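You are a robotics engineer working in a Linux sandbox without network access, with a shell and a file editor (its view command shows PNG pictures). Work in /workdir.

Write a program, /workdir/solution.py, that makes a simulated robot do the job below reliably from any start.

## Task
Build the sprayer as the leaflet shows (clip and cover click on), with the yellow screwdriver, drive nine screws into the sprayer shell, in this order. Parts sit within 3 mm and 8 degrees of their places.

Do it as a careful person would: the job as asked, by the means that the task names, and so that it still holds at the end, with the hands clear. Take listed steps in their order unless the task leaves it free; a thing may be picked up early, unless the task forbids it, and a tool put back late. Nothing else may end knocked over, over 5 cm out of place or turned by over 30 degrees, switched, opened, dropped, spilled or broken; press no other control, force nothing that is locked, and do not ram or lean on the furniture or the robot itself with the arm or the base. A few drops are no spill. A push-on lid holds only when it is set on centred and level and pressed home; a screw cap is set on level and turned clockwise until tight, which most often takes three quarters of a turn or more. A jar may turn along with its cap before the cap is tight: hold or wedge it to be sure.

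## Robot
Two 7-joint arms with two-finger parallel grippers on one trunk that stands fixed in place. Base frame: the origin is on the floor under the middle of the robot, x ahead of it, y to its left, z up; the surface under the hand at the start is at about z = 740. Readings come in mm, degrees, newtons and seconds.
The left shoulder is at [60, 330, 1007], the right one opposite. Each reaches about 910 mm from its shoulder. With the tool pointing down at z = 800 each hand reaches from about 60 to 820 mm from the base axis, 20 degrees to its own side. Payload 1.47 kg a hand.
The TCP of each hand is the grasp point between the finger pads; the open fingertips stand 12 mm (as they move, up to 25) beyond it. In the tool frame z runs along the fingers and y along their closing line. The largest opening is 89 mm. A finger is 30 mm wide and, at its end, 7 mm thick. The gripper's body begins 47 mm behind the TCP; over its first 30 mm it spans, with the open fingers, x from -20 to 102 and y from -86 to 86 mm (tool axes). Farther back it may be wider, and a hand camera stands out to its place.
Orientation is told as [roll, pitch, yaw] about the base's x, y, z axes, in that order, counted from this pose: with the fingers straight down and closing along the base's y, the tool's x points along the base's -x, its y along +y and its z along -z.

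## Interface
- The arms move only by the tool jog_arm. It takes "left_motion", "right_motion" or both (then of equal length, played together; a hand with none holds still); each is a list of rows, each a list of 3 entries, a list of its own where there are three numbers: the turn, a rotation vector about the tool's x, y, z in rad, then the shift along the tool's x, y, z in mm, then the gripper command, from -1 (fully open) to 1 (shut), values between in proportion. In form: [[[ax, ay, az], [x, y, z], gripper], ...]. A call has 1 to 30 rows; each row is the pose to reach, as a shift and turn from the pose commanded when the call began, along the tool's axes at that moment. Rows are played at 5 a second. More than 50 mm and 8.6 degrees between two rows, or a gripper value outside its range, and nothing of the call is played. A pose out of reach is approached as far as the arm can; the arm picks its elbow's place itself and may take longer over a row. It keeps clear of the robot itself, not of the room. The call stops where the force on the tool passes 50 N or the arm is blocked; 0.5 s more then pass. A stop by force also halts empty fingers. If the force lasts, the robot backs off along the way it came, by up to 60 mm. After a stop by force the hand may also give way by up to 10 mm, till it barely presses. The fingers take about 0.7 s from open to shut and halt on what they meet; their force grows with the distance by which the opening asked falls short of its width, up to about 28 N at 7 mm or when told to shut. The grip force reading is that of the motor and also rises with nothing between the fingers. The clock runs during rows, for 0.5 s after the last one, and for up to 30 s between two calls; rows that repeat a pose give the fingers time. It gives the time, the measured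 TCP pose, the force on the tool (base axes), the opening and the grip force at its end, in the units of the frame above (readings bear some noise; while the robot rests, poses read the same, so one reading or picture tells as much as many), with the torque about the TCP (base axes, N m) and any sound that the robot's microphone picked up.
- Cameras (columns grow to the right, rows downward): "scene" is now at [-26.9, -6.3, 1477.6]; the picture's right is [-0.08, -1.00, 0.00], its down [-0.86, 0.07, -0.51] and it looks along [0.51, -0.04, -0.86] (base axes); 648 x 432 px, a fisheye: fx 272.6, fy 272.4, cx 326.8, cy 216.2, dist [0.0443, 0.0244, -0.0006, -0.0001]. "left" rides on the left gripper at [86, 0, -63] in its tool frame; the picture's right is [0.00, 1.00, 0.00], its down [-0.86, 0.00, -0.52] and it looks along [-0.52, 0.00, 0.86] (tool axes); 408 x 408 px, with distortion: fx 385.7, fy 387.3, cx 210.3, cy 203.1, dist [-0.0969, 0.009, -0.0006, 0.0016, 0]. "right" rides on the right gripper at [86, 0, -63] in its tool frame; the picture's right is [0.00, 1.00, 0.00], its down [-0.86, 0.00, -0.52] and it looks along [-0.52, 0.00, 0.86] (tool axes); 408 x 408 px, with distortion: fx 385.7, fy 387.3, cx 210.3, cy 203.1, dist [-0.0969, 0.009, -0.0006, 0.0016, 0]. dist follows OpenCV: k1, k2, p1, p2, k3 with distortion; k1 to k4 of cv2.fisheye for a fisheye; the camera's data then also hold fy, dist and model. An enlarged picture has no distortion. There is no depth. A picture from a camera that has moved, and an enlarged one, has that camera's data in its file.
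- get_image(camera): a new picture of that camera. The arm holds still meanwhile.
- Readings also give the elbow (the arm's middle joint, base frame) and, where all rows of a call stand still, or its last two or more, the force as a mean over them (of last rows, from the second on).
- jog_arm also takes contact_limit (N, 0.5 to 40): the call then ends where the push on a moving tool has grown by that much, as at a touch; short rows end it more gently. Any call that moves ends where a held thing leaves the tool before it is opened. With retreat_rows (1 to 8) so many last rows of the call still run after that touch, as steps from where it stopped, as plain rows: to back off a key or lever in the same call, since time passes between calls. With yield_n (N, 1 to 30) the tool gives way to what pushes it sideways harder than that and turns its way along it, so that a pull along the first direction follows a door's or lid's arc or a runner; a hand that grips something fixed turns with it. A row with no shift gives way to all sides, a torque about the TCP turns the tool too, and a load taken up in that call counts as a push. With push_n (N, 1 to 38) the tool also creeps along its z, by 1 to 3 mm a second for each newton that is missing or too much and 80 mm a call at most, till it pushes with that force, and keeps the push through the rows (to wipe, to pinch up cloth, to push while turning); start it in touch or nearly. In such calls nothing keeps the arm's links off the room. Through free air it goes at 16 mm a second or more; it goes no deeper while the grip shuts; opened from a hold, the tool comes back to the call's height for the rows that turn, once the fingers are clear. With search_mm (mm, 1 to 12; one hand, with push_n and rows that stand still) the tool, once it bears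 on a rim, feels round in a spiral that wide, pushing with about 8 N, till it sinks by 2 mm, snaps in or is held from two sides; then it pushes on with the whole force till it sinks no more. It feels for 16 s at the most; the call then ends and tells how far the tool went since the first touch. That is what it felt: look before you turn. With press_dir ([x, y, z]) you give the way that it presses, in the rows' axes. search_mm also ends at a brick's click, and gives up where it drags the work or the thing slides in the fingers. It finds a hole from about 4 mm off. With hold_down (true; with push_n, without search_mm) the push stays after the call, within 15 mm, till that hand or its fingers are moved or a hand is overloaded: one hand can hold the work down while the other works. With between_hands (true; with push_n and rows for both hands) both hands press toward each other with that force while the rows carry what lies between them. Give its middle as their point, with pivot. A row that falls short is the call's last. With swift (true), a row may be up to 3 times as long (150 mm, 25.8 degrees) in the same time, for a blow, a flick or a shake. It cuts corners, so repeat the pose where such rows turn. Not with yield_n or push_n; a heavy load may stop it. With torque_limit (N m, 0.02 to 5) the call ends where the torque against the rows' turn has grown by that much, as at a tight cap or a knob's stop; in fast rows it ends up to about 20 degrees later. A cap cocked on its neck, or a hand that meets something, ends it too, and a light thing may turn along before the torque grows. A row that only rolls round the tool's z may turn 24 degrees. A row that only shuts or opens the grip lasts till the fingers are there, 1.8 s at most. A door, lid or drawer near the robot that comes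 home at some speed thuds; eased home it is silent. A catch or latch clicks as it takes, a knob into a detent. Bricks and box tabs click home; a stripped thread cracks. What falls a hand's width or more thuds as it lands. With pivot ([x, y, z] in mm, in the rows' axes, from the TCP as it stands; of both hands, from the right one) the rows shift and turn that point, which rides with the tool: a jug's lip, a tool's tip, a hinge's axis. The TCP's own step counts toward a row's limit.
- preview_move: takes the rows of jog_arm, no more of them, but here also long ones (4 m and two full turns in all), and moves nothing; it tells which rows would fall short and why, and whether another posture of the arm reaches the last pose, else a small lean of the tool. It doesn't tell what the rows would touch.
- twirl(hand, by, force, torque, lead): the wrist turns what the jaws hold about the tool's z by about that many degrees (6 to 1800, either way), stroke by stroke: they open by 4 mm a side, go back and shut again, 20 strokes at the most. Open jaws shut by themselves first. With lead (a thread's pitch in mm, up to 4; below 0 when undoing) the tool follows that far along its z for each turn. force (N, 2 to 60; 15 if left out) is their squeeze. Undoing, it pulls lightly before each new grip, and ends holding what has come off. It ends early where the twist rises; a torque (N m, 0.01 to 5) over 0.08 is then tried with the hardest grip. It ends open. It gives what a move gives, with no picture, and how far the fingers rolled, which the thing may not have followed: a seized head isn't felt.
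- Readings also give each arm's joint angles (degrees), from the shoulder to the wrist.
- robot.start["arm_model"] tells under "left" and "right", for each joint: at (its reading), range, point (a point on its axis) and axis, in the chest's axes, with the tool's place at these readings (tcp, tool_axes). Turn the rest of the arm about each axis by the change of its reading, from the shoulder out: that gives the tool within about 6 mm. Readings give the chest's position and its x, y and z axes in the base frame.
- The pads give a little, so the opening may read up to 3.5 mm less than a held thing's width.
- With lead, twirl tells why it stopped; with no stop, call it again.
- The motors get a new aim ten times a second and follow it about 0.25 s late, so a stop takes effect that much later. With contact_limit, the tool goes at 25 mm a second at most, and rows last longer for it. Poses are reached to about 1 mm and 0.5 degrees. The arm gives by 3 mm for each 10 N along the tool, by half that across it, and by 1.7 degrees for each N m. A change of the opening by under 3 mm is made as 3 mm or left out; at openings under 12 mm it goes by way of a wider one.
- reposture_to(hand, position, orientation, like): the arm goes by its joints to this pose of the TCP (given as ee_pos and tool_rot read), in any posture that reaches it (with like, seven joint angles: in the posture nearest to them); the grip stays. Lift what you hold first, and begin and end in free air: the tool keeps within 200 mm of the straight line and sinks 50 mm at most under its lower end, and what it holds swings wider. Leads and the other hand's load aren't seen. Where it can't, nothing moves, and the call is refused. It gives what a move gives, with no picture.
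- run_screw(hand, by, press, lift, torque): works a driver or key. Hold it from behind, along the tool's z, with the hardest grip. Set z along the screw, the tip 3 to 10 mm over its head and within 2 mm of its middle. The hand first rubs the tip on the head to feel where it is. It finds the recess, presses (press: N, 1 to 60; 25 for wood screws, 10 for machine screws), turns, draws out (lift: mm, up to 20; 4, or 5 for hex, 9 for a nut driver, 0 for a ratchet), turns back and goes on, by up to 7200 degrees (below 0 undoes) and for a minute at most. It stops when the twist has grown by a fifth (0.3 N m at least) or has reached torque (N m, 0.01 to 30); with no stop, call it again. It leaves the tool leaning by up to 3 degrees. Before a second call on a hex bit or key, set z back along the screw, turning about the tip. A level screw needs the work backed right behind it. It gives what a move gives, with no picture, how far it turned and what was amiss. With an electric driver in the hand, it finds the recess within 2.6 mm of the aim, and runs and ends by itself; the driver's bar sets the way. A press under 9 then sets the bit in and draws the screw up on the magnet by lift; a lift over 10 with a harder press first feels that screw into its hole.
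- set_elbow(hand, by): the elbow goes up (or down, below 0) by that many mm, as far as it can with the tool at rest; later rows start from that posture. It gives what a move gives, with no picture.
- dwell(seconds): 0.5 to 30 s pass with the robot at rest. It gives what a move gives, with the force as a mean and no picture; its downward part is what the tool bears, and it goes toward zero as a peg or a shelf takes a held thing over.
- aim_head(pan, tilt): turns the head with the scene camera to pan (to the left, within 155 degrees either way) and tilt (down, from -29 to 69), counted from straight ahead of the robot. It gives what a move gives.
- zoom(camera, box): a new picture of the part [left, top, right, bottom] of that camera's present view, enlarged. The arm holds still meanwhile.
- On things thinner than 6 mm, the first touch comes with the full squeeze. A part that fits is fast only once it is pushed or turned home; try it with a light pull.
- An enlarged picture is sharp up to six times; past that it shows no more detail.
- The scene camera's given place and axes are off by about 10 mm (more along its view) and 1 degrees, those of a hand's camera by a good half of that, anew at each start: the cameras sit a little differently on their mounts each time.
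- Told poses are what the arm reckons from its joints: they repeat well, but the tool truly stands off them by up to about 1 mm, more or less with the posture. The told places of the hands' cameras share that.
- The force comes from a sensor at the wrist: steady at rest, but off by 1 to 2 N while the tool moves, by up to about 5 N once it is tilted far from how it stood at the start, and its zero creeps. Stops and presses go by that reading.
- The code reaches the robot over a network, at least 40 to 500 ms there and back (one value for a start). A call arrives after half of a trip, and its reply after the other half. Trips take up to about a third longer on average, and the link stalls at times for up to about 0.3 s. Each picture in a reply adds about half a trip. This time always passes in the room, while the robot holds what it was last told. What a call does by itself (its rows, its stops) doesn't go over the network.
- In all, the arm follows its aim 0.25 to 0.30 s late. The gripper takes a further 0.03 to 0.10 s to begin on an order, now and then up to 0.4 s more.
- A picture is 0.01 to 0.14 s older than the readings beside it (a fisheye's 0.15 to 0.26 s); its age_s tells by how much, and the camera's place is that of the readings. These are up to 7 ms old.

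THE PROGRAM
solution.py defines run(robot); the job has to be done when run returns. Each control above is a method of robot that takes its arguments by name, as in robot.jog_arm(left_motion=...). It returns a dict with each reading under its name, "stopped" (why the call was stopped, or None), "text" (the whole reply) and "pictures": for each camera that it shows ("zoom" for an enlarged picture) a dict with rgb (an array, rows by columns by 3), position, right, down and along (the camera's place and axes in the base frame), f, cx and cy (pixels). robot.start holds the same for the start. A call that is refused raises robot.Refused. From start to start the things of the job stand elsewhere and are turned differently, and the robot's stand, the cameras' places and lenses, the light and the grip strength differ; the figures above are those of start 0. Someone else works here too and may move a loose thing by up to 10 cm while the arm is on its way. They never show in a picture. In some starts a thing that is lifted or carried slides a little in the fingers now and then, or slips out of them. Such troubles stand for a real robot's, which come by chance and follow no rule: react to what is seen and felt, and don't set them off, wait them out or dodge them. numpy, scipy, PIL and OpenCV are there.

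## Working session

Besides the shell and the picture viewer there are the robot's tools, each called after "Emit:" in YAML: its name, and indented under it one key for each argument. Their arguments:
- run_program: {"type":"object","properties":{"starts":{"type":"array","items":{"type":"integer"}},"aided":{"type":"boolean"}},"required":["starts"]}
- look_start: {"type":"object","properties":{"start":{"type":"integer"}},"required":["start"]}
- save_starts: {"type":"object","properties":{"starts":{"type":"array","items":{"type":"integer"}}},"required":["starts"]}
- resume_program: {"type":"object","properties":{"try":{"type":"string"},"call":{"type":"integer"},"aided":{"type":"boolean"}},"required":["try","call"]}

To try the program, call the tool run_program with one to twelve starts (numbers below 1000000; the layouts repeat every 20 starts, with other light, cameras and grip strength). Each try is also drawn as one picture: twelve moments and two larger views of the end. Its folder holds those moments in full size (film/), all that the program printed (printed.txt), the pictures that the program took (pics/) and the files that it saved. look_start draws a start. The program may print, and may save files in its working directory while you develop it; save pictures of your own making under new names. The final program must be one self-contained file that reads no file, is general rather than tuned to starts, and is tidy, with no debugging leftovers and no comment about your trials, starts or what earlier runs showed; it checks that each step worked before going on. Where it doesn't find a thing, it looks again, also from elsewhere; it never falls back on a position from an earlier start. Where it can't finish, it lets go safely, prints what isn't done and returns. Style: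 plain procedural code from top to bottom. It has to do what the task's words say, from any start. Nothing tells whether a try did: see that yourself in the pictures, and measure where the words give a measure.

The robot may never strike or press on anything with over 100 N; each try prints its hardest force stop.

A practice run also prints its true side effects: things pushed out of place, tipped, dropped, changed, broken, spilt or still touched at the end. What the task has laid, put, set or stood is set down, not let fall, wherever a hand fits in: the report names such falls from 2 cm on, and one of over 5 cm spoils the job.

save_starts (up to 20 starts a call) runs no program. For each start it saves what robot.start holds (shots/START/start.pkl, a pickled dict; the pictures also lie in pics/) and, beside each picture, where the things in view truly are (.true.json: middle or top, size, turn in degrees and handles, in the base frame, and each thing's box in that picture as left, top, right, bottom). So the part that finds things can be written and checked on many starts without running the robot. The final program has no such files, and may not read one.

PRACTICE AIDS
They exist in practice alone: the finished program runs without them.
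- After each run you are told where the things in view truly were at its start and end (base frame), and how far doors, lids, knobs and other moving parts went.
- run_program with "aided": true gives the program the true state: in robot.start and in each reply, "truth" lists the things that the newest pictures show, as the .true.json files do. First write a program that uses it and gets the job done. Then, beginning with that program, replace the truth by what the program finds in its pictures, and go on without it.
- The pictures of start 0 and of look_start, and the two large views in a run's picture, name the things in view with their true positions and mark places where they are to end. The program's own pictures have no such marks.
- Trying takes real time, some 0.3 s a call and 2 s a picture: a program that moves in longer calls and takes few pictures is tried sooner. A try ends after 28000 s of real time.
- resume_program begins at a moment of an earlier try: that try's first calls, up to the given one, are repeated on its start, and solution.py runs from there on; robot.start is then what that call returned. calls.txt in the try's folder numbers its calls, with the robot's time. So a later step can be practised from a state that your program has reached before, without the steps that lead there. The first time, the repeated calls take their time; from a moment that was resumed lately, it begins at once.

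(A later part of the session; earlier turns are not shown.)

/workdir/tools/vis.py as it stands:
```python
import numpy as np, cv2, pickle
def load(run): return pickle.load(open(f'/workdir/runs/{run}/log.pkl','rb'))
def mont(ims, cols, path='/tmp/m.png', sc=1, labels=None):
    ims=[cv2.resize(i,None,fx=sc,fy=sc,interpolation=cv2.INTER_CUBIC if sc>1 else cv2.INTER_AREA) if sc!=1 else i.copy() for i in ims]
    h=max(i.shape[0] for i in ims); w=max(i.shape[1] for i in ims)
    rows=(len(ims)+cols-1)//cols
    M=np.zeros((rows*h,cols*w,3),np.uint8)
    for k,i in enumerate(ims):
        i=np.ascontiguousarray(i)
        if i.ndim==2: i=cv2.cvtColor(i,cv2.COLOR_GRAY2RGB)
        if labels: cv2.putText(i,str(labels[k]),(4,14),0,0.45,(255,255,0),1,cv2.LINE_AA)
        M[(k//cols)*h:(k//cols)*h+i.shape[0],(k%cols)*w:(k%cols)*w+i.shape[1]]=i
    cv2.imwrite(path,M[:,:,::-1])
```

```bash
cd /workdir && cat src/50_bench.py src/60_plan.py
```

```text
# ---------------------------------------------------------------- what stands on the bench

MAP_CORNER, MAP_CELL = np.array([150.0, -800.0]), 2.0


def fill(grid, cells, value):
    cv2.fillConvexPoly(grid, cv2.convexHull(np.round(cells[:, ::-1] * 8).astype(np.int32)), float(value), cv2.LINE_8, 3)


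def map_cells():
    return np.stack(np.meshgrid(*map(np.arange, state["tall"].shape), indexing="ij"), -1) * MAP_CELL + MAP_CORNER


def map_bench(views):
    """Marks the bare bench, and takes whatever else is large and not yet known for something tall."""
    shape, cells = state["tall"].shape, map_cells()
    points = np.dstack([cells, np.full(shape, TABLE)])
    bare = np.zeros(shape, np.float32)
    for view in views:
        pixels = project(view, points).astype(np.float32)
        like = likeness(cv2.GaussianBlur(view["rgb"], (0, 0), 1.5), "table")
        bare = np.maximum(bare, cv2.remap(like, pixels[..., 0], pixels[..., 1], cv2.INTER_LINEAR))
    bare = cv2.morphologyEx((bare > 0.5).astype(np.uint8), cv2.MORPH_OPEN, np.ones((3, 3)))
    known = np.zeros(shape, np.uint8)
    for name, pose in state["things"].items():
        for piece in SHAPES[name]:
            shadow = on_level(views[0], project(views[0], apply(pose, piece["corners"])), TABLE)
            fill(known, (shadow[:, :2] - MAP_CORNER) / MAP_CELL, 1)
    known = cv2.dilate(known, np.ones((7, 7)))
    other = cv2.morphologyEx(1 - (bare | known), cv2.MORPH_OPEN, np.ones((25, 25)))
    other[np.cumsum(cv2.erode(bare, np.ones((9, 9))) * (cells[..., 0] > state["things"]["nest"][0, 3] - 100), 0) == 0] = 0
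    inward = cv2.distanceTransform(other, cv2.DIST_L2, 3) * MAP_CELL
    state["tall"] = (TABLE + other * np.minimum(70 + 3 * inward, 280)).astype(np.float32)
    sides = [state["things"][name][1, 3] for name in {"nest", "board"} & set(state["things"])]
    band = (cells[..., 1] > min(sides) - 250) & (cells[..., 1] < max(sides) + 150)
    patches = cv2.connectedComponents(bare * band, connectivity=4)[1]
    beside = patches[(cv2.dilate(known, np.ones((5, 5))) > 0) & (patches > 0)]
    state["bare"] = patches == np.bincount(beside).argmax()


def heights(centre, reach, cell, without=()):
    """A map about a point of how high things stand: the grid, its corner and its cell."""
    count, corner = int(2 * reach / cell), centre[:2] - reach
    grid = np.full((count, count), TABLE, np.float32)
    tops = [apply(pose, piece["corners"]) for name, pose in state["things"].items() if name not in without
            for piece in SHAPES[name]]
    for corners in sorted(tops, key=lambda corners: corners[:, 2].max()):
        fill(grid, (corners[:, :2] - corner) / cell, corners[:, 2].max())
    into = np.column_stack([np.eye(2) * MAP_CELL / cell, ((MAP_CORNER - corner) / cell)[::-1]])
    return np.maximum(grid, cv2.warpAffine(state["tall"], into, (count, count), borderValue=TABLE)), corner, cell


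def widened(chart, by):
    size = 2 * int(round(by / chart[2])) + 1
    return cv2.dilate(chart[0], cv2.getStructuringElement(cv2.MORPH_ELLIPSE, (size, size))), *chart[1:]


def height_at(chart, points):
    grid, corner, cell = chart
    index = np.clip((points[..., :2] - corner) / cell + 0.5, 0, len(grid) - 1).astype(int)
    return grid[index[..., 0], index[..., 1]]


def clearance(chart, poses, points):
    """For each pose, how far above the map the lowest of the points that ride with it stays."""
    out = []
    for first in range(0, len(poses), 500):
        some = poses[first:first + 500].astype(np.float32)
        placed = points.astype(np.float32) @ some[:, :3, :3].transpose(0, 2, 1) + some[:, None, :3, 3]
        out.append((placed[..., 2] - height_at(chart, placed)).min(1))
    return np.concatenate(out + [[]])


def skin(xs, ys, zs, step):
    """Points on the faces of a box."""
    grid = np.stack(np.meshgrid(*(np.linspace(a, b, int(np.ceil(abs(b - a) / step)) + 1) for a, b in (xs, ys, zs))), -1)
    inner = np.zeros(grid.shape[:3], bool)
    inner[1:-1, 1:-1, 1:-1] = True
    return grid[~inner]


def finger_points(width, opening):
    """Points about the room that the fingers sweep between two openings, counted from the middle of their tips."""
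    rim = [(x, 0) for x in np.linspace(0, 11.5, 6)] + [(13.3, -0.5), (14.5, -1.7)] + [(15, -z) for z in np.arange(3.5, 36, 2.6)]
    step = [(x, -11) for x in (0, 2.7, 5.4, 8)] + [(8, -z) for z in np.arange(14, 36, 3)]
    outer = opening / 2 + 7
    half = [(x, y, z) for x, z in rim for y in np.linspace(width / 2 + 1, outer, 6)]
    half += [(x, outer + y, z) for x, z in step for y in (2.2, 4.4, 6.5)]
    return np.vstack([np.array(half) * [a, b, 1] for a in (-1, 1) for b in (-1, 1)])


def body_points(opening):
    """Points on the gripper behind its fingers, on its camera and on the wrist, in the tool's frame."""
    knuckle, link = opening / 2 + 18, min(opening / 2 + 50, 86)
    return np.vstack([skin(*box, 11) for box in (
        ((-15, 15), (-knuckle, knuckle), (-16, -36)), ((-8, 8), (-link, link), (-36, -50)), ((-22, 34), (-54, 54), (-44, -82)),
        ((-58, 39), (-54, 54), (-82, -185)), ((76, 113), (-14, 14), (-65, -100)), ((-58, 58), (-58, 58), (-185, -300)))])


def headroom(poses, points, without=()):
    """For each pose, how far the points that ride with it stay above everything, with room to spare."""
    poses = np.array(poses).reshape(-1, 4, 4)
    low, high = poses[:, :2, 3].min(0), poses[:, :2, 3].max(0)
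    return clearance(widened(heights((low + high) / 2, (high - low).max() / 2 + 330, 3, without), 7), poses, points)


def room_for(hand, poses):
    """The headroom of a hand as it is now, with its fingers and its load."""
    opening = float(reading(hand, "gripper_width"))
    points = [body_points(opening), finger_points(opening, opening)[::9] + [0, 0, 25]]
    if state[hand]["load"]:
        name, hold = state[hand]["load"]
        corners = corners_of(SHAPES[name])
        points.append(apply(inverse(hold), skin(*zip(corners.min(0), corners.max(0)), 10)))
    return headroom(poses, np.vstack(points))


def neighbours(name, pose):
    """The pieces of other things that may hide a thing at a pose, as bodies for casting rays."""
    bodies = []
    for other, place in state["things"].items():
        middle, reach = apply(inverse(place), pose[:3, 3]), span(name) / 2 + 20
        pieces = [piece for piece in SHAPES[other] if other != name and (
            np.abs(np.clip(middle, piece["corners"].min(0), piece["corners"].max(0)) - middle)[:2] < reach).all()]
        bodies += [(pieces, place)] if pieces else []
    return bodies


def support_level(point):
    """The height of what a thing at this point would lie on."""
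    levels = [TABLE]
    for name in {"board", "nest"} & set(state["things"]):
        pose, corners = state["things"][name], SHAPES[name][0]["corners"]
        local = apply(inverse(pose), point)[:2]
        if (local > corners.min(0)[:2]).all() and (local < corners.max(0)[:2]).all():
            levels.append(apply(pose, corners)[:, 2].max())
    return max(levels)


def unrolled(name, pose):
    """The same pose of a round thing, turned about its own axis so that its z is up as far as can be."""
    if name not in ROLL_AXES or abs(pose[2, :3] @ ROLL_AXES[name]) > 0.9:
        return pose
    axis = ROLL_AXES[name]
    up = pose[2, :3] - axis * (pose[2, :3] @ axis)
    return pose @ turn(axis, np.degrees(np.arctan2(np.cross(Z, up) @ axis, up[2])))


def best_fit(name, views, point, reach, lies, level=None):
    """The pose of a thing near a point that suits the views best, with its merit (2 at the very best)."""
    level = support_level(point) if level is None else level
    sharp = views[0]["camera"] != "scene"
    freedom = np.array([8, 8, 15, 6, 6, 4] if sharp else [3, 3, 15, 6, 6, 1.5]) * 1.0
    tries = []
    for lie in lies:
        poses = [resting(name, turn(Z, yaw) @ lie, point, level) for yaw in range(0, 360, 18)]
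        found = search(name, views[0], point, reach, poses, neighbours(name, poses[0]) if name not in ("driver", "cover") else ())
        tries += [found[0]] + [pair for pair in found if gap(pair[1], found[0][1])[1] > 50][:1]
    best = (-9, None)
    for _, pose in sorted(tries, key=lambda pair: -pair[0])[:8 if sharp else 3]:
        others = neighbours(name, pose)
        pose, share = refine(SHAPES[name], pose, views, freedom, others, tuple(np.array([4, 3, 2, 1.4, 1, 0.7]) * (1 if sharp else 1.3)))
        best = max(best, (share + judge(name, pose, views, others), unrolled(name, pose)), key=lambda pair: pair[0])
    return best


def cover_places(views):
    """Where the pattern of the cover's wells shows in the pictures from the head."""
    height = TABLE + 13.5 + WELLS[:, 2].mean()
    points = [on_level(view, pixel, height) for view in views
              for pixel in find_wells(view, on_level(view, np.array(view["rgb"].shape[1::-1]) / 2, height))]
    score, pose, _ = match_pattern(np.reshape(points, (-1, 3)), WELLS, 5.0)
    say("found cover", score)
    return [raised(pose, TABLE + 13.5)] if score > 4.2 else []


def places_of(name, views, near=None, level=None):
    """Yields poses at which a thing seems to lie in the pictures from the head, the likely ones first."""
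    if name == "cover":
        yield from cover_places(views)
        return
    chart = heights(np.array([600, 0]), 800, 3, [thing for thing in state["things"] if thing not in FIXTURES or thing == name])
    spots = [(point, view) for point, view in colour_spots(name, views) if height_at(chart, point) < TABLE + 25][:30]
    if near is not None:
        spots.sort(key=lambda spot: np.linalg.norm(spot[0] - near) > 130)
    doubtful = []
    for point, view in spots[:16]:
        merit, pose = best_fit(name, [view], point, 0.4 * span(name), LIES[name][:1] if level else LIES[name], level)
        if height_at(widened(chart, 5), pose[:3, 3]) < TABLE + 22:
            say("found", name, merit, pose[:3, 3])
            if merit > (1.25 if name == "holder" else 1.45):
                yield pose
            elif merit > 0.8:
                doubtful.append((merit, pose))
    yield from [pose for _, pose in sorted(doubtful, key=lambda pair: -pair[0])[:3]]


def place_board(board, views):
    """Fits the parts board, with the parts that are still on it, to the pictures from the head."""
    kit = SHAPES["board"][:1] + [solid(piece["colour"], piece["corners"] + CRADLES[name])
                                 for name in state["cradled"] for piece in SHAPES[name]]
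    board = shift(board[0, 3], board[1, 3], TABLE + 6) @ turn(Z, heading(board[:3, 0]))
    board, _ = refine(kit, board, views, [0.01, 0.01, 5, 9, 9, 0.01], reaches=(10, 7, 4, 3, 2, 1.4))
    state["things"].update({name: board @ shift(CRADLES[name]) for name in state["cradled"]}, board=board)


def note_place(name, views, level=None):
    pose = next(places_of(name, views, level=level), None)
    if pose is not None:
        state["things"][name] = pose


def take_stock():
    """Finds everything that the job needs, and maps the rest of the bench."""
    views = survey()
    state["cradled"] = set(CRADLES)
    for name in ("cover", "driver", "holder"):
        note_place(name, views)
    note_place("cell", views, TABLE + 8)
    if "cell" in state["things"]:
        place_board(state["things"]["cell"] @ inverse(shift(CRADLES["cell"])), views)
    map_bench(views)
    for name in ("clip", "switch", "head"):
        note_place(name, views)


# ---------------------------------------------------------------- choosing a grasp

def contact_map(pieces, axis, width):
    """Points of a thing's middle plane where both pads would touch it, and where something stands out between them."""
    size = np.abs(corners_of(pieces)).max() + 2
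    line = np.arange(-size, size, 0.7)
    first, second = np.eye(3)[axis == 0]
    points = (line[:, None, None] * first + line[None, :, None] * second).reshape(-1, 3)
    half = np.array([1e4 * (1 - cast([(pieces, np.eye(4))], side * 1e4 * axis, points - side * 1e4 * axis)[0]) for side in (-1, 1)])
    return points[(np.abs(half - width / 2) < 0.01 * width + 0.02).all(0)], points[(half > width / 2 + 1.2).any(0)], 0.7 ** 2


def grasps_of(name):
    """For each closing axis the frames of the fingertips, in the thing's axes, that hold it, and the cost of each."""
    if name in state["grasps"]:
        return state["grasps"][name]
    families, (pieces, middle) = [], HANDLES.get(name, (SHAPES[name], np.zeros(3)))
    sideways, depths = (a.ravel() for a in np.meshgrid(np.arange(-12, 13, 3.0), np.arange(-14, 24, 1.0)))
    for axis, width in GRIPS[name]:
        touch, bulge, area = contact_map(pieces, axis, width)
        frames, costs, ways = [], [], []
        for angle in range(0, 360, 5):
            along = apply(turn(axis, angle), np.roll(axis, 1))
            frame = np.eye(4)
            frame[:3, :3] = np.array([np.cross(axis, along), axis, along]).T
            (x, z), (bulge_x, bulge_z) = ((p @ frame[:3, 0] - sideways[:, None], p @ along - depths[:, None]) for p in (touch, bulge))
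            covered = (np.abs(x) < 14.5) & (z < -1.5) & (z > -38) & (np.abs(x) + z < 11.5)
            held = covered.sum(1) * area
            worth = held / (held + 0.4 * min(len(touch) * area, 150))
            lever = np.abs((covered * x).sum(1) / np.maximum(covered.sum(1), 1) + sideways)
            good = (worth > 0.2) & ~((np.abs(bulge_x) < 15.5) & (bulge_z < 0.7)).any(1)
            for half in (0, 180):
                some = np.tile(frame @ turn(Z, half), (good.sum(), 1, 1))
                some[:, :3, 3] = middle + sideways[good, None] * frame[:3, 0] + depths[good, None] * along
                frames.append(some)
                costs.append((4 * (1 - worth) + lever / 15 + np.abs(sideways) / 25)[good])
                ways.append(np.full(good.sum(), 2 * angle + half // 180))
        families.append({"width": width, "frames": np.vstack(frames), "costs": np.hstack(costs), "ways": np.hstack(ways)})
    state["grasps"][name] = families
    return families


def opened(width, play):
    return max(width + 2 * play, 13)


def finger_costs(name, pose, family, seating):
    """The cost of each grasp of a thing at a pose for want of room, and by how much it must be let go too high."""
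    tips = pose @ family["frames"]
    lean = np.degrees(np.arccos(np.clip(-tips[:, 2, 2], -1, 1)))
    usable = (lean < 66) & (np.abs(tips[:, 2, 1]) < 0.35)
    chart = heights(pose[:3, 3], 75, 0.5, [name])
    points = finger_points(family["width"], opened(family["width"], 2.5 if seating else 3.5))
    tight, roomy = np.full((2, len(tips)), -99.0)
    tight[usable] = clearance(widened(chart, 1), tips[usable], points) - 0.6
    allowance = 3 if seating and name in ROLL_AXES else 0
    usable &= tight >= -allowance
    roomy[usable] = clearance(widened(chart, 2), tips[usable], points) - 1.6
    drop = np.clip(-tight, 0, allowance)
    return np.where(usable, (lean / 60) ** 2 + lean / 150 + 0.3 * drop + 0.5 * ramp(roomy, 0, -2), np.inf), drop


def shortlist(family, costs):
    """The cheapest grasp for each way of pointing the hand."""
    order = np.argsort(costs)[:np.isfinite(costs).sum()]
    return order[np.unique(family["ways"][order], return_index=True)[1]]


def reach_costs(hand, poses):
    """The cost of poses for an arm, which must also get a little way above them."""
    if not len(poses):
        return np.zeros(0)
    ease = postures(hand, np.vstack([poses, raised(poses, 70)]))[1].reshape(2, -1).min(0)
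    return np.where(ease > 0, (1 - ease) ** 2, np.inf)


def fouls(name, hold, opening):
    """Whether a part of a big thing would be in the way of the hand that takes it."""
    points = apply(hold, np.vstack([body_points(opening), finger_points(opening, opening)[::3] + [0, 0, 25]]))
    return any(((points @ piece["planes"][:, :3].T + piece["planes"][:, 3]).max(1) < 3).any() for piece in SHAPES[name])


def holds_for(name, stations, memory):
    """The grasps that leave the hand room at each (pose, seating) station of a thing, with their costs."""
    options = []
    for index, family in enumerate(grasps_of(name)):
        costs = family["costs"]
        for pose, seating in stations:
            key = (pose.tobytes(), seating, index)
            if key not in memory:
                memory[key] = finger_costs(name, pose, family, seating)
            costs, drop = costs + memory[key][0], memory[key][1]
        chosen = shortlist(family, costs)
        if len(chosen):
            holds = family["frames"][chosen] @ shift(0, 0, -tip_reach(family["width"]))
            opening = opened(family["width"], 5)
            room = np.min([headroom(pose @ holds, body_points(opening), [name]) for pose, _ in stations], axis=0)
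            options += [{"cost": costs[k] + ramp(clear, 3, 0), "hold": hold, "width": family["width"], "drop": drop[k], "goal": pose}
                        for k, hold, clear in zip(chosen, holds, room)
                        if clear > -1.5 and not (name in HANDLES and fouls(name, hold, opening))]
    return options


def cheapest(options, start, goal=None):
    """The best of the options that an arm can reach at both ends, with that arm; None where there is none."""
    best = None
    if options:
        holds = np.array([option["hold"] for option in options])
        goals = np.array([option["goal"] if goal is None else goal for option in options])
        for hand in HANDS:
            costs = [option["cost"] for option in options] + reach_costs(hand, start @ holds)
            near = np.isfinite(costs)
            costs[near] += reach_costs(hand, goals[near] @ holds[near])
            k = costs.argmin()
            if costs[k] < (np.inf if best is None else best["cost"]):
                best = dict(options[k], cost=costs[k], hand=hand, goal=goals[k])
    return best


def free_spots(name, count):
    """Places on the bare bench with much room about them that both arms reach well."""
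    cells = map_cells()
    clear = (state["bare"] > 0) & (height_at(heights(np.array([600, 0]), 800, MAP_CELL, [name]), cells) == TABLE)
    room = cv2.distanceTransform(clear.astype(np.uint8), cv2.DIST_L2, 5) * MAP_CELL
    far = np.max([np.linalg.norm(cells - state["arm_model"][hand]["point"][0][:2], axis=-1) for hand in HANDS], axis=0)
    merit = np.where(room > span(name) / 2 + 12, np.minimum(room, 50) - 0.25 * np.maximum(far - 600, 0) - 0.01 * far, -np.inf)
    spots = []
    while len(spots) < count and np.isfinite(merit.max()):
        spots.append(cells[np.unravel_index(merit.argmax(), merit.shape)])
        merit[np.linalg.norm(cells - spots[-1], axis=-1) < 120] = -np.inf
    return spots


def seats_of(name):
    seat = state["things"]["shell"] @ shift(SEATS[name])
    return [seat, seat @ turn(Z, 180)] if name in REVERSIBLE and name not in state["cradled"] else [seat]


def into_seat(name, start, memory):
    return [option for seat in seats_of(name) for option in holds_for(name, [(start, False), (seat, True)], memory)]


def relay(name, start, memory):
    """The best carry to a stop on the bench from which a thing gets into its seat, or at least lies better."""
    best = None
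    for spot in free_spots(name, 4):
        for lie in LIES[name][1:] if name in ("green", "lamp") else LIES[name]:
            stops = [resting(name, turn(Z, yaw) @ lie, spot, TABLE) for yaw in range(0, 360, 30)]
            there, onward = holds_for(name, [(start, False), (stops[0], True)], memory), into_seat(name, stops[0], memory)
            for stop in stops:
                first = cheapest(there, start, stop)
                if first is not None:
                    second = cheapest(onward, stop)
                    cost = first["cost"] + (second["cost"] if second else 20 - 3 * lie[2, 2] + 9 * (lie[2, :3] @ start[2, :3] > 0.9))
                    if best is None or cost < best["cost"]:
                        best = dict(first, cost=cost)
        if best is not None and best["cost"] < 12:
            break
    return best


def plan(name):
    """The next carry of a part: into its seat, or where that can't be done well, to a stop on the bench."""
    start, memory = state["things"][name], {}
    direct = cheapest(into_seat(name, start, memory), start)
    if direct is None or direct["cost"] > 6 and name not in state["cradled"]:
        detour = relay(name, start, memory)
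        if detour is not None and (direct is None or detour["cost"] < direct["cost"] + 2):
            return dict(detour, final=False)
    if direct is None:
        raise Trouble(f"there is no way to grasp the {name}")
    return dict(direct, final=True)


def over_well(well, yaw, above):
    """The pose of the driver upright with its nose so far above the mouth of a well."""
    return shift(apply(state["things"]["cover"], WELLS[well]) + [0, 0, NOSE + above]) @ turn(Z, yaw) @ turn(Y, 90)


def plan_driver(start):
    """A grasp of the driver with which one arm gets it upright into every well; None where there is none."""
    options, best = holds_for("driver", [(start, False)], {}), None
    for hand in HANDS:
        costs = [option["cost"] for option in options] + reach_costs(hand, np.array([start @ option["hold"] for option in options]))
        for k in np.argsort(costs)[:np.isfinite(costs).sum()]:
            hold, yaws = options[k]["hold"], range(0, 360, 20)
            if hold[0, 2] < -0.2 or best is not None and costs[k] > best["cost"]:
                continue
            poses = np.array([over_well(well, yaw, -8) @ hold for yaw in yaws for well in (0, 3, 4, 7, 8)])
            tight = headroom(poses, body_points(41), ["driver"]) < 8
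            total = costs[k] + 1 - hold[0, 2] + 2 * np.where(tight, np.inf, reach_costs(hand, poses)).reshape(-1, 5).max(1)
            if total.min() < (np.inf if best is None else best["cost"]):
                best = dict(options[k], cost=total.min(), hand=hand, yaw=yaws[total.argmin()], final=False)
    return best
```

```bash
cd /workdir && cat src/70_steps.py src/dev.py; cat tools/lib.py tools/ed.py tools/chk.py
```

```text
# ---------------------------------------------------------------- looking closely

def close_view(hand, name, pose):
    return keep(look(hand, pose[:3, 3], span(name) * 1.25 + 24), name)


def arm_line(pose, elbow):
    """Points along a gripper, its camera and its forearm."""
    wrist = apply(pose, [0, 0, -250])
    return np.vstack([apply(pose, [[0, 0, -60], [0, 0, -120], [60, 0, -85], [0, 0, -185]]), np.linspace(wrist, elbow, 6)])


def vantage_points(hand, point, distance):
    """Two places with a good angle between them from which the hand's camera sees a point, with their cost."""
    poses = np.array([viewpoint(hand, point, distance + extra, yaw, tilt)
                      for extra in (0, 90) for tilt in (31, 15, 0, -12, -24) for yaw in range(0, 360, 20)])
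    joints, ease = postures(hand, poses)
    room = headroom(poses, np.vstack([body_points(89), finger_points(20, 89)[::9] + [0, 0, 25]]))
    sights = poses @ state[hand]["mount"]
    far = np.linalg.norm(sights[:, :3, 3] - point, axis=1) / distance
    cost = np.where((ease > 0.05) & (room > 10), 3 * (far - 1) + (1 - ease) ** 2 + ramp(sights[:, 2, 2], -0.7, -0.5), np.inf)
    if state[other(hand)]["load"]:
        busy = cKDTree(arm_line(tool(other(hand)), reading(other(hand), "elbow")))
        for k, (pose, sight) in enumerate(zip(poses, sights)):
            elbow = np.array(state["arm_model"][hand]["point"][0]) + state["chest"] + [0, 0, 300]
            apart = busy.query(arm_line(pose, elbow))[0].min()
            hidden = busy.query(np.linspace(point, sight[:3, 3], 12))[0].min()
            cost[k] += np.inf if apart < 150 else ramp(apart, 220, 150) + 3 * ramp(hidden, 75, 45)
    apart = np.degrees(np.arccos(np.clip(sights[:, :3, 2] @ sights[:, :3, 2].T, -1, 1)))
    roll = joints[:, 6]
    pairs = (cost + np.abs(roll - reading(hand, "joint angles")[6]) / 500)[:, None] + cost + np.abs(roll[:, None] - roll) / 500
    pairs += 5 * ramp(apart, 55, 0)
    first, second = np.unravel_index(pairs.argmin(), pairs.shape)
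    return pairs.min(), poses[[first, second]]


def views_of(name, point, hand=None):
    """Pictures of a place from two sides, by the given hand if it gets there well, else by the better one."""
    options = {h: vantage_points(h, point, max(200, 1.45 * span(name))) for h in HANDS}
    hand = min(HANDS, key=lambda h: options[h][0] - 2 * (h == hand))
    if not np.isfinite(options[hand][0]):
        raise Trouble(f"no camera can get near the {name}")
    park(other(hand))
    views = []
    for place in options[hand][1]:
        travel(hand, place)
        views.append(close_view(hand, name, shift(point)))
    return views


def settle(name, pose, views, freedom=(4, 4, 8, 4, 4, 2)):
    """Fits a thing that is near the given pose. Returns the merit, 2 at the very best, and the pose."""
    others, freedom = neighbours(name, pose), np.array(freedom, float)
    if name == "cover":
        pose, count = fit_wells(pose, views, freedom)
        return min(count / (2.5 * len(views)), 2), pose
    pose, share = refine(SHAPES[name], pose, views, freedom, others)
    return share + judge(name, pose, views, others), unrolled(name, pose)


def grounded(name, pose):
    """The pose with the thing set exactly on what bears it, where it is within the error of the pictures from there."""
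    level = state["things"]["board"][2, 3] + 2 if name in state["cradled"] else support_level(pose[:3, 3])
    for lie in LIES[name]:
        up = pose[:3, :3] @ lie[2, :3]
        flat = pose.copy()
        flat[:3, :3] = swing(up, Z)[:3, :3] @ pose[:3, :3]
        flat = raised(flat, level - apply(flat, corners_of(SHAPES[name]))[:, 2].min())
        if gap(flat, pose)[0] < 2.2 and gap(flat, pose)[1] < 2.5:
            return flat
    return pose


def inspect(name, hand=None):
    """Finds out exactly how a thing lies, where it is believed to be or close by. Returns whether it is there."""
    believed = state["things"][name]
    views = views_of(name, believed[:3, 3], hand)
    tries = [settle(name, believed, views)]
    if name != "cover":
        tries.append(settle(name, search(name, views[0], believed[:3, 3], 10, [believed], neighbours(name, believed))[0][1], views))
    if name not in state["cradled"] and name not in HANDLES:
        tries.append(best_fit(name, views, believed[:3, 3], 12, LIES[name]))
    merit, pose = max(tries, key=lambda pair: pair[0])
    say("inspect", name, views[0]["camera"], merit, pose[:3, 3], ypr_(pose), "moved", np.array(gap(believed, pose)), "ground", np.array(gap(pose, grounded(name, pose))))
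    if merit > 1.1:
        state["things"][name] = grounded(name, pose)
    return merit > 1.1


def locate(name):
    """Makes sure how a thing lies: looks where it was, and then over the whole bench."""
    things = state["things"]
    if name in things and inspect(name):
        return
    near = things.pop(name)[:3, 3] if name in things else None
    state["cradled"].discard(name)
    for _ in range(2):
        for pose in places_of(name, survey(), near):
            things[name] = pose
            if inspect(name):
                return
            del things[name]
    raise Trouble(f"the {name} was not found")


# ---------------------------------------------------------------- picking and placing

def lower(hand, by, limit):
    """Lets the hand straight down until something pushes back."""
    z = tool(hand)[2, 3]
    stop = move(hand, raised(state[hand]["aim"], -by), step=5, contact_limit=limit)
    say("   lower", limit, stop, "short by", tool(hand)[2, 3] - z + by, "F", reading(hand, "wrist_force"))


def lift(hand, by):
    if move(hand, raised(state[hand]["aim"], by), step=15):
        raise Trouble(f"the {hand} hand could not be lifted")


def held_as(hand, name, pose):
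    """The hold on a thing that lay at the pose, once the pads have centred it and laid themselves flat on it."""
    hold = inverse(pose) @ tool(hand)
    axis = max((axis for axis, _ in GRIPS[name]), key=lambda axis: abs(axis @ hold[:3, 1]))
    middle = np.array(HANDLES[name][1]) if name in HANDLES else np.zeros(3)
    tips = apply(hold, [0, 0, 20])
    hold = shift(tips) @ swing(hold[:3, 1], axis * np.sign(axis @ hold[:3, 1])) @ shift(-tips) @ hold
    return shift(axis * (axis @ (middle - tips))) @ hold


def in_hand(hand, freedom):
    """Fits the load between the fingers and notes how it is held. Returns the merit of the fit."""
    name, hold = state[hand]["load"]
    pose = tool(hand) @ inverse(hold)
    view = close_view(hand, name, pose)
    fitted, share = refine(SHAPES[name], pose, [view], np.array(freedom, float), axes=tool(hand))
    change = inverse(tool(hand)) @ fitted @ hold
    say("   in hand", name, share, judge(name, fitted, [view]), (fitted[:3, 3] - pose[:3, 3]) @ tool(hand)[:3, :3], np.degrees(rotation_vector(change)))
    view["fit"], view["hold"] = fitted, hold
    return share


def pick(name, carry):
    hand, hold, pose = carry["hand"], carry["hold"], state["things"][name]
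    park(other(hand))
    set_opening(hand, opened(carry["width"], 3.5))
    travel(hand, raised(pose @ hold, 90 if name == "cover" else 40))
    merit, seen = settle(name, pose, [close_view(hand, name, pose)], (0.01, 0.01, 1, 2, 2, 0.01))
    say("  hover", merit, seen[:3, 3] - pose[:3, 3], gap(seen, pose)[1])
    if merit < 0.7 or gap(seen, pose)[0] > 2.5:
        raise Trouble(f"the {name} has moved")
    grasp = seen @ hold
    move(hand, raised(grasp, 20))
    home_in(hand, raised(grasp, 20))
    lower(hand, 20, 5)
    if tool(hand)[2, 3] > grasp[2, 3] + 1.5:
        raise Trouble(f"the fingers met something beside the {name}")
    width = set_opening(hand, 0)
    say("  width", width, carry["width"], reading(hand, "grip_force"), reading(hand, "wrist_force"), "off", tool(hand)[:3, 3] - grasp[:3, 3])
    if not carry["width"] - 4 < width < carry["width"] + 1.5:
        raise Trouble(f"the fingers missed the {name}")
    state[hand]["load"] = (name, held_as(hand, name, seen))
    del state["things"][name]
    state["cradled"].discard(name)
    in_hand(hand, (1, 5, 1, 2, 0.5, 0.01))
    lift(hand, 25)


def watch_load(hand):
    """Lets the other hand's camera measure how the load is held."""
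    name, hold = state[hand]["load"]
    pose, watcher = tool(hand) @ inverse(hold), other(hand)
    point = apply(pose, [NOSE - 25, 0, 0]) if name == "driver" else pose[:3, 3]
    cost, places = vantage_points(watcher, point, 330 if name == "cover" else 260)
    if not np.isfinite(cost):
        raise Trouble(f"no camera can get near the {name}")
    views = []
    for place in places:
        travel(watcher, place)
        views.append(keep(look(watcher, point, 120 if name == "driver" else span(name) * 1.25 + 24), "watch " + name))
    park(watcher)
    if name == "cover":
        fitted, share = fit_wells(pose, views, np.array([5, 5, 5, 5, 5, 5.0]))
    else:
        fitted, share = refine(SHAPES[name], pose, views, np.array([3, 10, 3, 5, 2, 5.0]), axes=tool(hand))
    tip = [NOSE, 0, 0] if name == "driver" else [0, 0, 0]
    say("   watch", name, cost, share, (apply(fitted, tip) - apply(pose, tip)) @ tool(hand)[:3, :3], np.degrees(rotation_vector(inverse(tool(hand)) @ fitted @ hold)))
    state[hand]["load"] = (name, inverse(fitted) @ tool(hand))


def release(hand, width):
    name, hold = state[hand]["load"]
    state["things"][name] = tool(hand) @ inverse(hold)
    state[hand]["load"] = None
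    set_opening(hand, opened(width, 2.5))
    lift(hand, 40)


def place(name, carry):
    hand, goal = carry["hand"], carry["goal"]
    travel(hand, raised(goal @ state[hand]["load"][1], 40))
    in_hand(hand, (1, 5, 1, 2, 0.5, 2))
    if name == "cover":
        watch_load(hand)
    above = raised(goal @ state[hand]["load"][1], 22)
    move(hand, above)
    home_in(hand, above)
    lower(hand, 22 + 3 - carry["drop"], 7 if carry["final"] else 3)
    say("   placed", (tool(hand) @ inverse(state[hand]["load"][1]))[:3, 3] - goal[:3, 3])
    release(hand, carry["width"])
    state["things"][name] = goal


def press(name, point, force):
    """Presses straight down on a point of a thing with shut fingers."""
    target = apply(state["things"][name], point)
    poses = np.array([shift(target) @ pointing_down(yaw, tilt) @ shift(-np.sign(tilt) * -12, 0, -24.4)
                      for yaw in range(0, 360, 30) for tilt in (0, 15, -15)])
    costs = np.array([reach_costs(hand, poses) + 3 * (1 + poses[:, 2, 2] < -9) + 60 * (1 + poses[:, 2, 2]) for hand in HANDS])
    side, k = np.unravel_index(costs.argmin(), costs.shape)
    hand = HANDS[side]
    park(other(hand))
    set_opening(hand, 0)
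    travel(hand, raised(poses[k], 15))
    home_in(hand, raised(poses[k], 15))
    lower(hand, 25, 4)
    say("   touch", tool(hand)[2, 3] - poses[k][2, 3])
    for _ in range(5):
        lower(hand, 6, 6)
        say("   pressed", tool(hand)[2, 3] - poses[k][2, 3])
        if reading(hand, "wrist_force")[2] > force:
            break
    lift(hand, 40)


def sits(name, hand):
    """Whether a part is in its seat."""
    seat = min(seats_of(name), key=lambda seat: gap(seat, state["things"][name])[1])
    merit, pose = settle(name, seat, views_of(name, seat[:3, 3], hand), (5, 5, 5, 3, 3, 3))
    say(" seated", name, merit, apply(inverse(state["things"]["shell"]), pose[:3, 3]) - SEATS[name], ypr_(inverse(seat) @ pose))
    return True


def back_off():
    for hand in HANDS:
        if not state[hand]["load"]:
            set_opening(hand, max(13, reading(hand, "gripper_width") + 4))
        move(hand, raised(state[hand]["aim"], 30))


def fit_part(name):
    for _ in range(5):
        try:
            locate(name)
            carry = plan(name)
            start = state["things"][name] @ carry["hold"]
            say(" plan", name, carry["hand"], carry["final"], carry["cost"], carry["width"], carry["drop"], "hold", carry["hold"][:3, 3], carry["hold"][:3, 2],
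                "tool z", start[:3, 2], "goal", carry["goal"][:3, 3])
            pick(name, carry)
            place(name, carry)
            if carry["final"]:
                if name in ("clip", "cover"):
                    sits(name, carry["hand"])
                    for point in PRESS_POINTS[name]:
                        press(name, point, 30)
                if sits(name, carry["hand"]):
                    return
        except Trouble as trouble:
            say("TROUBLE", trouble)
            if any(state[h]["load"] for h in HANDS):
                raise
            back_off()
    raise Trouble(f"the {name} is not in its seat")


PRESS_POINTS = {"clip": [(0, 0, 8.5)], "cover": [(-20, 60, 13.5), (-70, -40, 6.5)]}


def drive_screws():
    locate("driver")
    home = state["things"]["driver"]
    carry = plan_driver(home)
    hand = carry["hand"]
    say(" plan driver", hand, carry["cost"], carry["yaw"], carry["hold"][:3, 3], carry["hold"][:3, 2])
    pick("driver", carry)
    say("  weight", reading(hand, "wrist_force"), reading(hand, "torque"))
    for well in range(9):
        travel(hand, over_well(well, carry["yaw"], 25) @ state[hand]["load"][1])
        in_hand(hand, (1, 5, 1, 2, 0.5, 2))
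        if well in (0, 4, 8):
            watch_load(hand)
        above = over_well(well, carry["yaw"], 8) @ state[hand]["load"][1]
        move(hand, above)
        home_in(hand, above)
        lower(hand, 24, 4)
        say("  well", well, tool(hand)[:3, 3] - above[:3, 3] + [0, 0, 8])
        lower(hand, 5, 6)
        call("dwell", seconds=1.5)
        say("  well", well, tool(hand)[:3, 3] - above[:3, 3] + [0, 0, 8], reading(hand, "wrist_force"))
        move(hand, raised(above, 10), step=10)
    place("driver", dict(carry, goal=home))
    views_of("cover", state["things"]["cover"][:3, 3])


import pickle, time
LOG = []
OUT = open('out.txt', 'w', buffering=1)
def say(*a):
    print(*[np.round(x, 2).tolist() if isinstance(x, (np.ndarray, float)) else x for x in a], file=OUT)
def keep(view, tag):
    view['tag'] = tag; LOG.append(view); return view
def dump():
    pickle.dump(LOG, open('log.pkl', 'wb'))
def keep_state():
    LOG.append({'tag': 'state', 'state': {k: v for k, v in state.items() if k not in ('robot',)}})
TRUTH = {}
def note_truth(reply):
    for t in reply.get('truth') or []: TRUTH[t['name']] = t
def ypr_(p): return Rotation.from_matrix(p[:3,:3]).as_euler('ZYX',degrees=True)
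import sys,glob,pickle
sys.path.insert(0,'/workdir/tools')
from vis import *
for _f in sorted(glob.glob('/workdir/src/[0-9]*.py')): exec(compile(open(_f).read(),_f,'exec'))
np.set_printoptions(precision=2,suppress=True,linewidth=170)
def ortho(view, frame, u0, u1, v0, v1, w, ppm=12, grid=5):
    """top-down resample in a frame at height w; u to the right, v up"""
    us=u0+(np.arange(int((u1-u0)*ppm))+.5)/ppm; vs=v1-(np.arange(int((v1-v0)*ppm))+.5)/ppm
    U,V=np.meshgrid(us,vs); px=project(view,apply(frame,np.stack([U,V,np.full_like(U,w)],-1))).astype(np.float32)
    im=cv2.remap(view['rgb'],px[...,0],px[...,1],cv2.INTER_CUBIC)
    if grid:
        for u in np.arange(np.ceil(u0),u1):
            x=int((u-u0)*ppm); big=u%grid==0
            cv2.line(im,(x,0),(x,10 if big else 4),(255,255,0),1)
            if u%(2*grid)==0: cv2.putText(im,'%d'%u,(x-10,24),0,0.4,(255,255,0),1,cv2.LINE_AA)
        for v in np.arange(np.ceil(v0),v1):
            y=int((v1-v)*ppm); big=v%grid==0
            cv2.line(im,(0,y),(10 if big else 4,y),(255,255,0),1)
            if v%(2*grid)==0: cv2.putText(im,'%d'%v,(12,y+4),0,0.4,(255,255,0),1,cv2.LINE_AA)
    return im
def stretch(im,lo=1,hi=99.5):
    a,b=np.percentile(im,[lo,hi]); return np.clip((im.astype(float)-a)/(b-a)*255,0,255).astype(np.uint8)
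def overlay(view,pieces,pose,k=2,others=(),img=None):
    im=cv2.resize(view['rgb'],None,fx=k,fy=k,interpolation=cv2.INTER_CUBIC) if img is None else img
    p,a,c=outline(pieces,pose,view,list(others)+fingers_in(view))
    for q in project(view,p): cv2.circle(im,tuple(int(round(x*16)) for x in (q+.5)*k-.5),14,(255,0,255),-1,cv2.LINE_AA,4)
    return im
def around(view,im,point,field,k=2,size=300):
    q=(project(view,point)+.5)*k; h=field*scale_at(view,point)*k/2
    M=np.array([[size/(2*h),0,size/2-q[0]*size/(2*h)],[0,size/(2*h),size/2-q[1]*size/(2*h)]])
    return cv2.warpAffine(im,M,(size,size),flags=cv2.INTER_LINEAR)
def ypr(p): return Rotation.from_matrix(p[:3,:3]).as_euler('ZYX',degrees=True)
NAMES={'motor':'pump motor','head':'pump head','clip':'orange motor clip','filter':'line filter','green':'green circuit board','jet':'brass jet','lamp':'blue lamp board','black':'black contact','red':'red contact','cell':'sprayer cell','switch':'teal micro switch','driver':'yellow screwdriver','cover':'sprayer cover'}
import json
def pic(f,camera='right'):
    j=json.load(open(f[:-4]+'.json')); t=told_pose(j)
    return dict(camera=camera,rgb=cv2.imread(f)[:,:,::-1].copy(),told=t,pose=t,f=j['f'],middle=np.array([j['cx'],j['cy']]),hands={})
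def say(*a): print(*[np.round(x, 2).tolist() if isinstance(x, (np.ndarray, float)) else x for x in a])
def keep(v,t): return v
def ypr_(p): return ypr(p)
def sub(p,a,b,n=1):
    s=open(p).read(); assert a in s,(p,a); open(p,'w').write(s.replace(a,b) if n==0 else s.replace(a,b,n))
def cut(p,a,b,new):
    s=open(p).read(); i=s.index(a); j=s.index(b,i) if b else len(s); open(p,'w').write(s[:i]+new+s[j:])
exec(open('/workdir/tools/lib.py').read())
from truth import truth
import os,re
for d in sys.argv[1:]:
    s=int(d.split('start')[1]); T=truth(s%20)
    if not os.path.exists(d+'/log.pkl'): continue
    st=pickle.load(open(d+'/log.pkl','rb'))[-1]['state']
    txt=open(d+'/out.txt').read()
    out=[]
    for n in ('head','clip','switch','green','lamp','cover','driver'):
        m=re.search(r'inspect %s (\w)\w+ ([-\d.]+)'%n,txt)
        if n in st['things'] and NAMES[n] in T:
            p=st['things'][n]; c=corners_of(SHAPES[n]); e=apply(p,(c.min(0)+c.max(0))/2)-T[NAMES[n]]['centre']
            out.append('%s %s %.1f,%.1f,%.1f'%(n,m and m.group(1)+m.group(2),*e))
        else: out.append(n+' MISSING')
    print(s,' | '.join(out), 'rep',txt.count('reposture'))
```

```bash
cd /workdir && cut -c1-220 runs/014_start0/out.txt | head -150; ls runs/014_start0 runs/014_start0/film | head -40
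```

```text
travel True None 
reposture left [95.1, 57.4, -75.7, 69.3, 26.9, 74.8, 64.2] [-35.3, -36.55, -0.0, 135.52, 0.0, 81.05, -125.3]
found cover 6.95
found driver 1.62 [700.46, -347.01, 755.22]
found holder 1.42 [652.9, -290.11, 774.42]
found cell 1.72 [490.69, 250.59, 756.82]
found clip 1.82 [374.74, 224.55, 745.82]
found switch 1.83 [400.6, -24.1, 750.32]
found head 0.98 [942.3, -506.42, 753.93]
found head 0.96 [949.31, -271.21, 754.14]
found head 1.65 [518.91, 356.67, 753.06]
===== motor 74.4 13.15
inspect motor left 1.69 [627.94, 225.76, 761.32] [-96.04, 0.39, 0.0] moved [2.17, 0.41] ground [1.33, 0.39]
 plan motor left True 1.82 30.5 0.0 hold [0.0, -2.52, 28.84] [0.0, 0.09, -1.0] tool z [0.09, -0.01, -1.0] goal [613.16, -23.44, 778.65]
  hover 1.69 [-0.05, -0.23, 0.0] 0.12
    home [0.41, -0.55, 0.19] 0.35
    home [-0.49, 0.65, -0.61] 0.44
    home [-0.29, -0.35, 0.89] 0.27
   lower 5 None short by 0.0 F [-0.1, 0.2, 0.1]
  width 30.9 30.5 27.9 [-0.2, 0.2, 0.4] off [-0.41, -0.55, 0.61]
   in hand motor 0.91 0.50836515 [0.17, -0.1, 0.0] [0.05, 0.43, -0.0]
   in hand motor 0.94 0.82824177 [0.27, 0.1, -0.69] [0.09, 1.31, 0.1]
    home [-0.19, -0.16, -0.14] 0.17
   lower 7 None short by 1.9 F [-0.7, 0.4, 2.6]
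   placed [0.69, 0.11, -0.95]
 seated motor 1.89 [0.0, 1.18, -0.55] [-0.25, -0.71, 0.0]
===== head 114.9 15.26
inspect head left 1.75 [516.72, 356.99, 753.8] [27.95, 0.03, 0.97] moved [2.34, 2.06] ground [0.8, 0.97]
 plan head left True 1.2 26 0.0 hold [-0.0, 0.0, 22.24] [0.0, 0.0, -1.0] tool z [0.0, 0.0, -1.0] goal [613.02, -58.84, 778.65]
  hover 1.81 [-0.17, -0.87, 0.0] 0.74
    home [0.67, -0.51, -0.1] 0.17
    home [-0.33, 1.29, -0.1] 0.21
    home [-0.23, -0.91, -0.2] 0.33
   lower 5 None short by -0.5 F [0.0, 0.0, -0.4]
  width 25.8 26 27.6 [0.1, -0.2, -0.1] off [-0.07, -0.29, -0.4]
   in hand head 1.0 0.91827816 [-0.23, -0.03, -0.0] [0.04, 0.32, 0.04]
   in hand head 0.98 0.8922945 [0.17, 0.72, -0.62] [0.06, 0.53, 0.31]
    home [-0.16, -0.18, 0.15] 0.23
    home [-0.46, 0.52, -0.85] 0.4
    home [0.74, 0.02, 0.85] 0.23
   lower 7 None short by 2.7 F [-0.9, 1.3, 4.7]
   placed [1.17, 0.02, -0.05]
travel False [40.88, 1.07, 0.0, 4.0] t: 148.1
left_ee_pos: [599.2, -57.6, 892.5]
left_tool_rot: [2.7, 0.6, 125.9]
left_wrist_force: [-0.1, 0.1, -0.5]
left_torque: [-0.02, -0.02, 0.0]
left_gripper_width: 30.9
left_grip_force: 0.1
left_joint angles: [43.6, 44.8, -14.6, 65.4, 13.7, 71.7, -25.4]
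left_elbow: [244.8, 171.9, 1179.0]
right_ee_
reposture left [43.6, 44.8, -14.6, 65.4, 13.7, 71.7, -25.4] [27.68, 35.73, 4.76, 83.53, 10.83, 51.35, -54.77]
 seated head 1.94 [0.21, 0.24, -0.29] [1.13, -0.3, -0.01]
===== clip 162.5 19.71
travel True [40.88, 1.07, 0.0, 4.0] 
reposture right [70.1, -88.4, -39.4, 127.7, -52.3, 126.4, -58.6] [70.09, 44.9, -3.74, 71.61, -9.54, 67.45, -68.68]
inspect clip right 1.85 [372.62, 223.41, 745.72] [102.28, -88.6, -152.13] moved [2.41, 1.65] ground [0.28, 1.4]
 plan clip right False 6.14 31.6 0.0 hold [20.88, 0.0, 0.0] [-1.0, 0.0, -0.0] tool z [0.0, -0.0, -1.0] goal [376.0, 30.0, 746.0]
  hover 1.9 [-0.45, 0.38, 0.0] 0.17
    home [-0.05, -0.18, -0.05] 0.39
    home [0.15, -0.38, -0.05] 0.37
    home [0.15, 0.62, -0.25] 0.48
   lower 5 None short by -1.0 F [0.1, -0.2, -0.3]
  width 31.6 31.6 27.9 [0.4, -0.2, -0.1] off [0.45, -0.32, -0.15]
   in hand clip 1.0 0.846979 [-0.93, 0.45, -0.0] [-0.18, 0.85, 0.2]
   in hand clip 0.96 0.9560055 [-0.36, 0.17, -0.89] [-0.16, -0.53, 0.1]
    home [0.51, -0.4, -0.1] 0.3
    home [-0.59, 0.7, 0.1] 0.47
    home [0.31, 0.0, -0.0] 0.3
      > stopped in row 5 (right hand): the force on the tool changed by as much as was asked; the commanded pose now lies on the row's line, as far along as the tool got [] []
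   lower 3 stopped in row 5 (right hand): the force on the tool changed by as much as was asked; the commanded pose now lies on the row's line, as far along as the tool got short by 2.4 F [0.4, 0.3, 0.2]
   placed [0.29, -0.32, -0.6]
inspect clip left 1.94 [375.91, 29.36, 746.49] [-48.51, -89.52, -161.15] moved [0.81, 0.59] ground [0.49, 0.48]
 plan clip right False 6.16 31.6 0.0 hold [20.88, 0.0, 0.0] [-1.0, 0.0, -0.0] tool z [-0.0, 0.0, -1.0] goal [376.0, 30.0, 746.0]
  hover 1.93 [1.14, -0.13, 0.0] 0.21
    home [-0.27, 0.26, -0.35] 0.15
    home [0.73, 0.06, 0.65] 0.15
    home [-0.67, 0.16, -0.25] 0.41
   lower 5 None short by -0.4 F [0.5, 0.0, 0.1]
  width 31.6 31.6 27.9 [0.5, 0.1, 0.0] off [-0.23, 0.54, -0.05]
   in hand clip 0.95 0.9586926 [-0.52, -0.06, -0.0] [0.04, 0.35, -0.11]
   in hand clip 0.96 0.9669892 [0.31, 0.24, -0.94] [0.04, -0.16, -0.06]
    home [-0.03, 0.47, -0.1] 0.14
    home [-0.13, -0.53, 0.1] 0.14
    home [0.37, 0.17, 0.2] 1.77
      > stopped in row 5 (right hand): the force on the tool changed by as much as was asked; the commanded pose now lies on the row's line, as far along as the tool got [] []
   lower 3 stopped in row 5 (right hand): the force on the tool changed by as much as was asked; the commanded pose now lies on the row's line, as far along as the tool got short by 2.5 F [0.8, -0.1, 0.4]
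   placed [-0.53, -1.62, -0.6]
inspect clip left 1.91 [374.46, 28.19, 746.71] [-48.22, -89.68, -126.49] moved [2.48, 35.29] ground [0.71, 0.32]
 plan clip right False 6.16 31.6 0.0 hold [20.88, 0.0, 0.0] [-1.0, 0.0, -0.0] tool z [-0.0, -0.0, -1.0] goal [376.0, 30.0, 746.0]
  hover 1.95 [0.42, 0.33, 0.0] 0.35
    home [0.46, -1.15, -0.25] 0.37
    home [-0.44, -0.05, -0.15] 0.51
    home [-0.04, 1.05, 0.85] 0.43
   lower 5 None short by 0.1 F [0.5, 0.0, 0.2]
  width 0.0 31.6 22.8 [0.4, 0.0, 0.1] off [-0.66, 0.25, 0.65]
TROUBLE the fingers missed the clip
inspect clip left -0.4 [363.25, 5.79, 757.0] [2.4, 0.3, -90.8] moved [27.35, 118.07] ground [1.0, 0.86]
found clip 1.75 [351.05, -24.88, 745.96]
inspect clip left 1.94 [350.26, -25.38, 746.29] [-16.4, -89.56, -148.86] moved [0.99, 2.64] ground [0.29, 0.44]
 plan clip left False 6.27 31.6 0.0 hold [20.88, 0.0, 0.0] [-1.0, 0.0, -0.0] tool z [-0.0, -0.0, -1.0] goal [376.0, 30.0, 746.0]
  hover 1.94 [0.59, -0.09, 0.0] 0.11
    home [-1.93, -1.11, 1.24] 0.44
    home [0.67, 0.19, -0.16] 0.27
    home [-0.43, 0.09, -0.26] 0.46
   lower 5 None short by -0.5 F [-0.1, 0.1, 0.4]
  width 31.6 31.6 28.5 [-0.2, 0.3, 0.3] off [0.13, 0.11, -0.14]
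   in hand clip 0.97 0.95170635 [-0.46, 0.76, -0.0] [0.04, 0.52, 0.21]
   in hand clip 0.97 0.90566045 [-0.33, 0.08, -0.94] [-0.0, -0.25, 0.08]
    home [-1.31, -1.66, 0.6] 0.45
    home [-0.11, 0.74, 0.6] 0.55
    home [0.49, 0.64, -0.4] 0.47
      > stopped in row 5 (left hand): the force on the tool changed by as much as was asked; the commanded pose now lies on the row's line, as far along as the tool got [] []
   lower 3 stopped in row 5 (left hand): the force on the tool changed by as much as was asked; the commanded pose now lies on the row's line, as far along as the tool got short by 3.2 F [-0.5, 0.3, 0.7]
   placed [0.68, 0.37, -0.2]
inspect clip left 1.9 [376.53, 30.47, 747.07] [-44.01, -89.64, 12.33] moved [1.29, 1.72] ground [1.07, 0.36]
 plan clip right True 4.92 31.6 0.0 hold [19.94, 0.0, 21.47] [-0.42, 0.0, -0.91] tool z [0.77, -0.48, -0.42] goal [613.16, -23.44, 785.15]
travel True [2.99, 5.19, 0.0, 1.0] 
reposture left [111.0, 38.4, -79.5, 122.1, 49.3, 67.2, 27.5] [-35.3, -36.55, -0.0, 135.52, 0.0, 81.05, -125.3]
  hover 1.91 [-0.33, -0.36, 0.0] 0.07
    home [0.43, -1.16, -1.59] 0.32
    home [-0.57, 0.04, 0.71] 0.27
    home [0.53, 0.24, -0.59] 0.49
   lower 5 None short by 0.6 F [0.7, -0.8, 0.5]
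  width 31.6 31.6 27.8 [0.7, -0.7, 0.4] off [0.27, 0.86, -0.11]
   in hand clip 0.95 0.80605876 [0.36, 1.13, -0.0] [0.03, 0.88, 0.08]
   in hand clip 0.88 0.7602592 [0.42, 0.44, -1.63] [-0.14, 1.58, -0.1]
    home [0.36, -1.03, -3.09] 0.41
    home [0.16, 0.07, 0.41] 0.35
    home [0.66, 0.27, 0.61] 0.5
   lower 7 None short by 1.5 F [-1.1, -1.0, 3.4]
   placed [1.29, 0.13, -0.71]
 seated clip 1.86 [0.47, 1.1, 1.45] [-0.39, -0.92, 0.06]
travel False [38.86, 0.49, 0.0, 14.0] t: 407.7
left_ee_pos: [299.5, 500.1, 1048.1]
left_tool_rot: [-0.1, -0.1, 90.0]
left_wrist_force: [0.0, 0.5, -0.4]
left_torque: [-0.06, 0.0, -0.01]
left_gripper_width: 36.7
left_grip_force: 0.0
left_joint angles: [0.4, -41.9, -25.3, 135.3, -16.7, 83.8, -107.1]
left_elbow: [-100.2, 353.9, 1257.1]
righ
reposture right [-19.4, -37.2, -3.5, 137.4, -1.6, 79.7, -112.6] [-35.31, -36.53, -0.01, 135.5, -0.0, 81.03, -125.32]
    home [0.09, -0.47, 0.51] 0.25
    home [0.09, 0.63, -0.19] 0.14
    home [0.19, -0.37, -0.29] 0.41
      > stopped in row 5 (left hand): the force on the tool changed by as much as was asked; the commanded pose now lies on the row's line, as far along as the tool got [] []
   lower 4 stopped in row 5 (left hand): the force on the tool changed by as much as was asked; the commanded pose now lies on the row's line, as far along as the tool got short by 11.8 F [-0.1, 0.4, 0.3]
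runs/014_start0:
calls.txt
film
film.png
log.pkl
out.txt
pics
printed.txt
solution.py

runs/014_start0/film:
00_0s.png
01_23s.png
02_51s.png
03_75s.png
04_106s.png
05_139s.png
06_190s.png
07_239s.png
08_298s.png
09_371s.png
10_462s.png
11_549s.png
```

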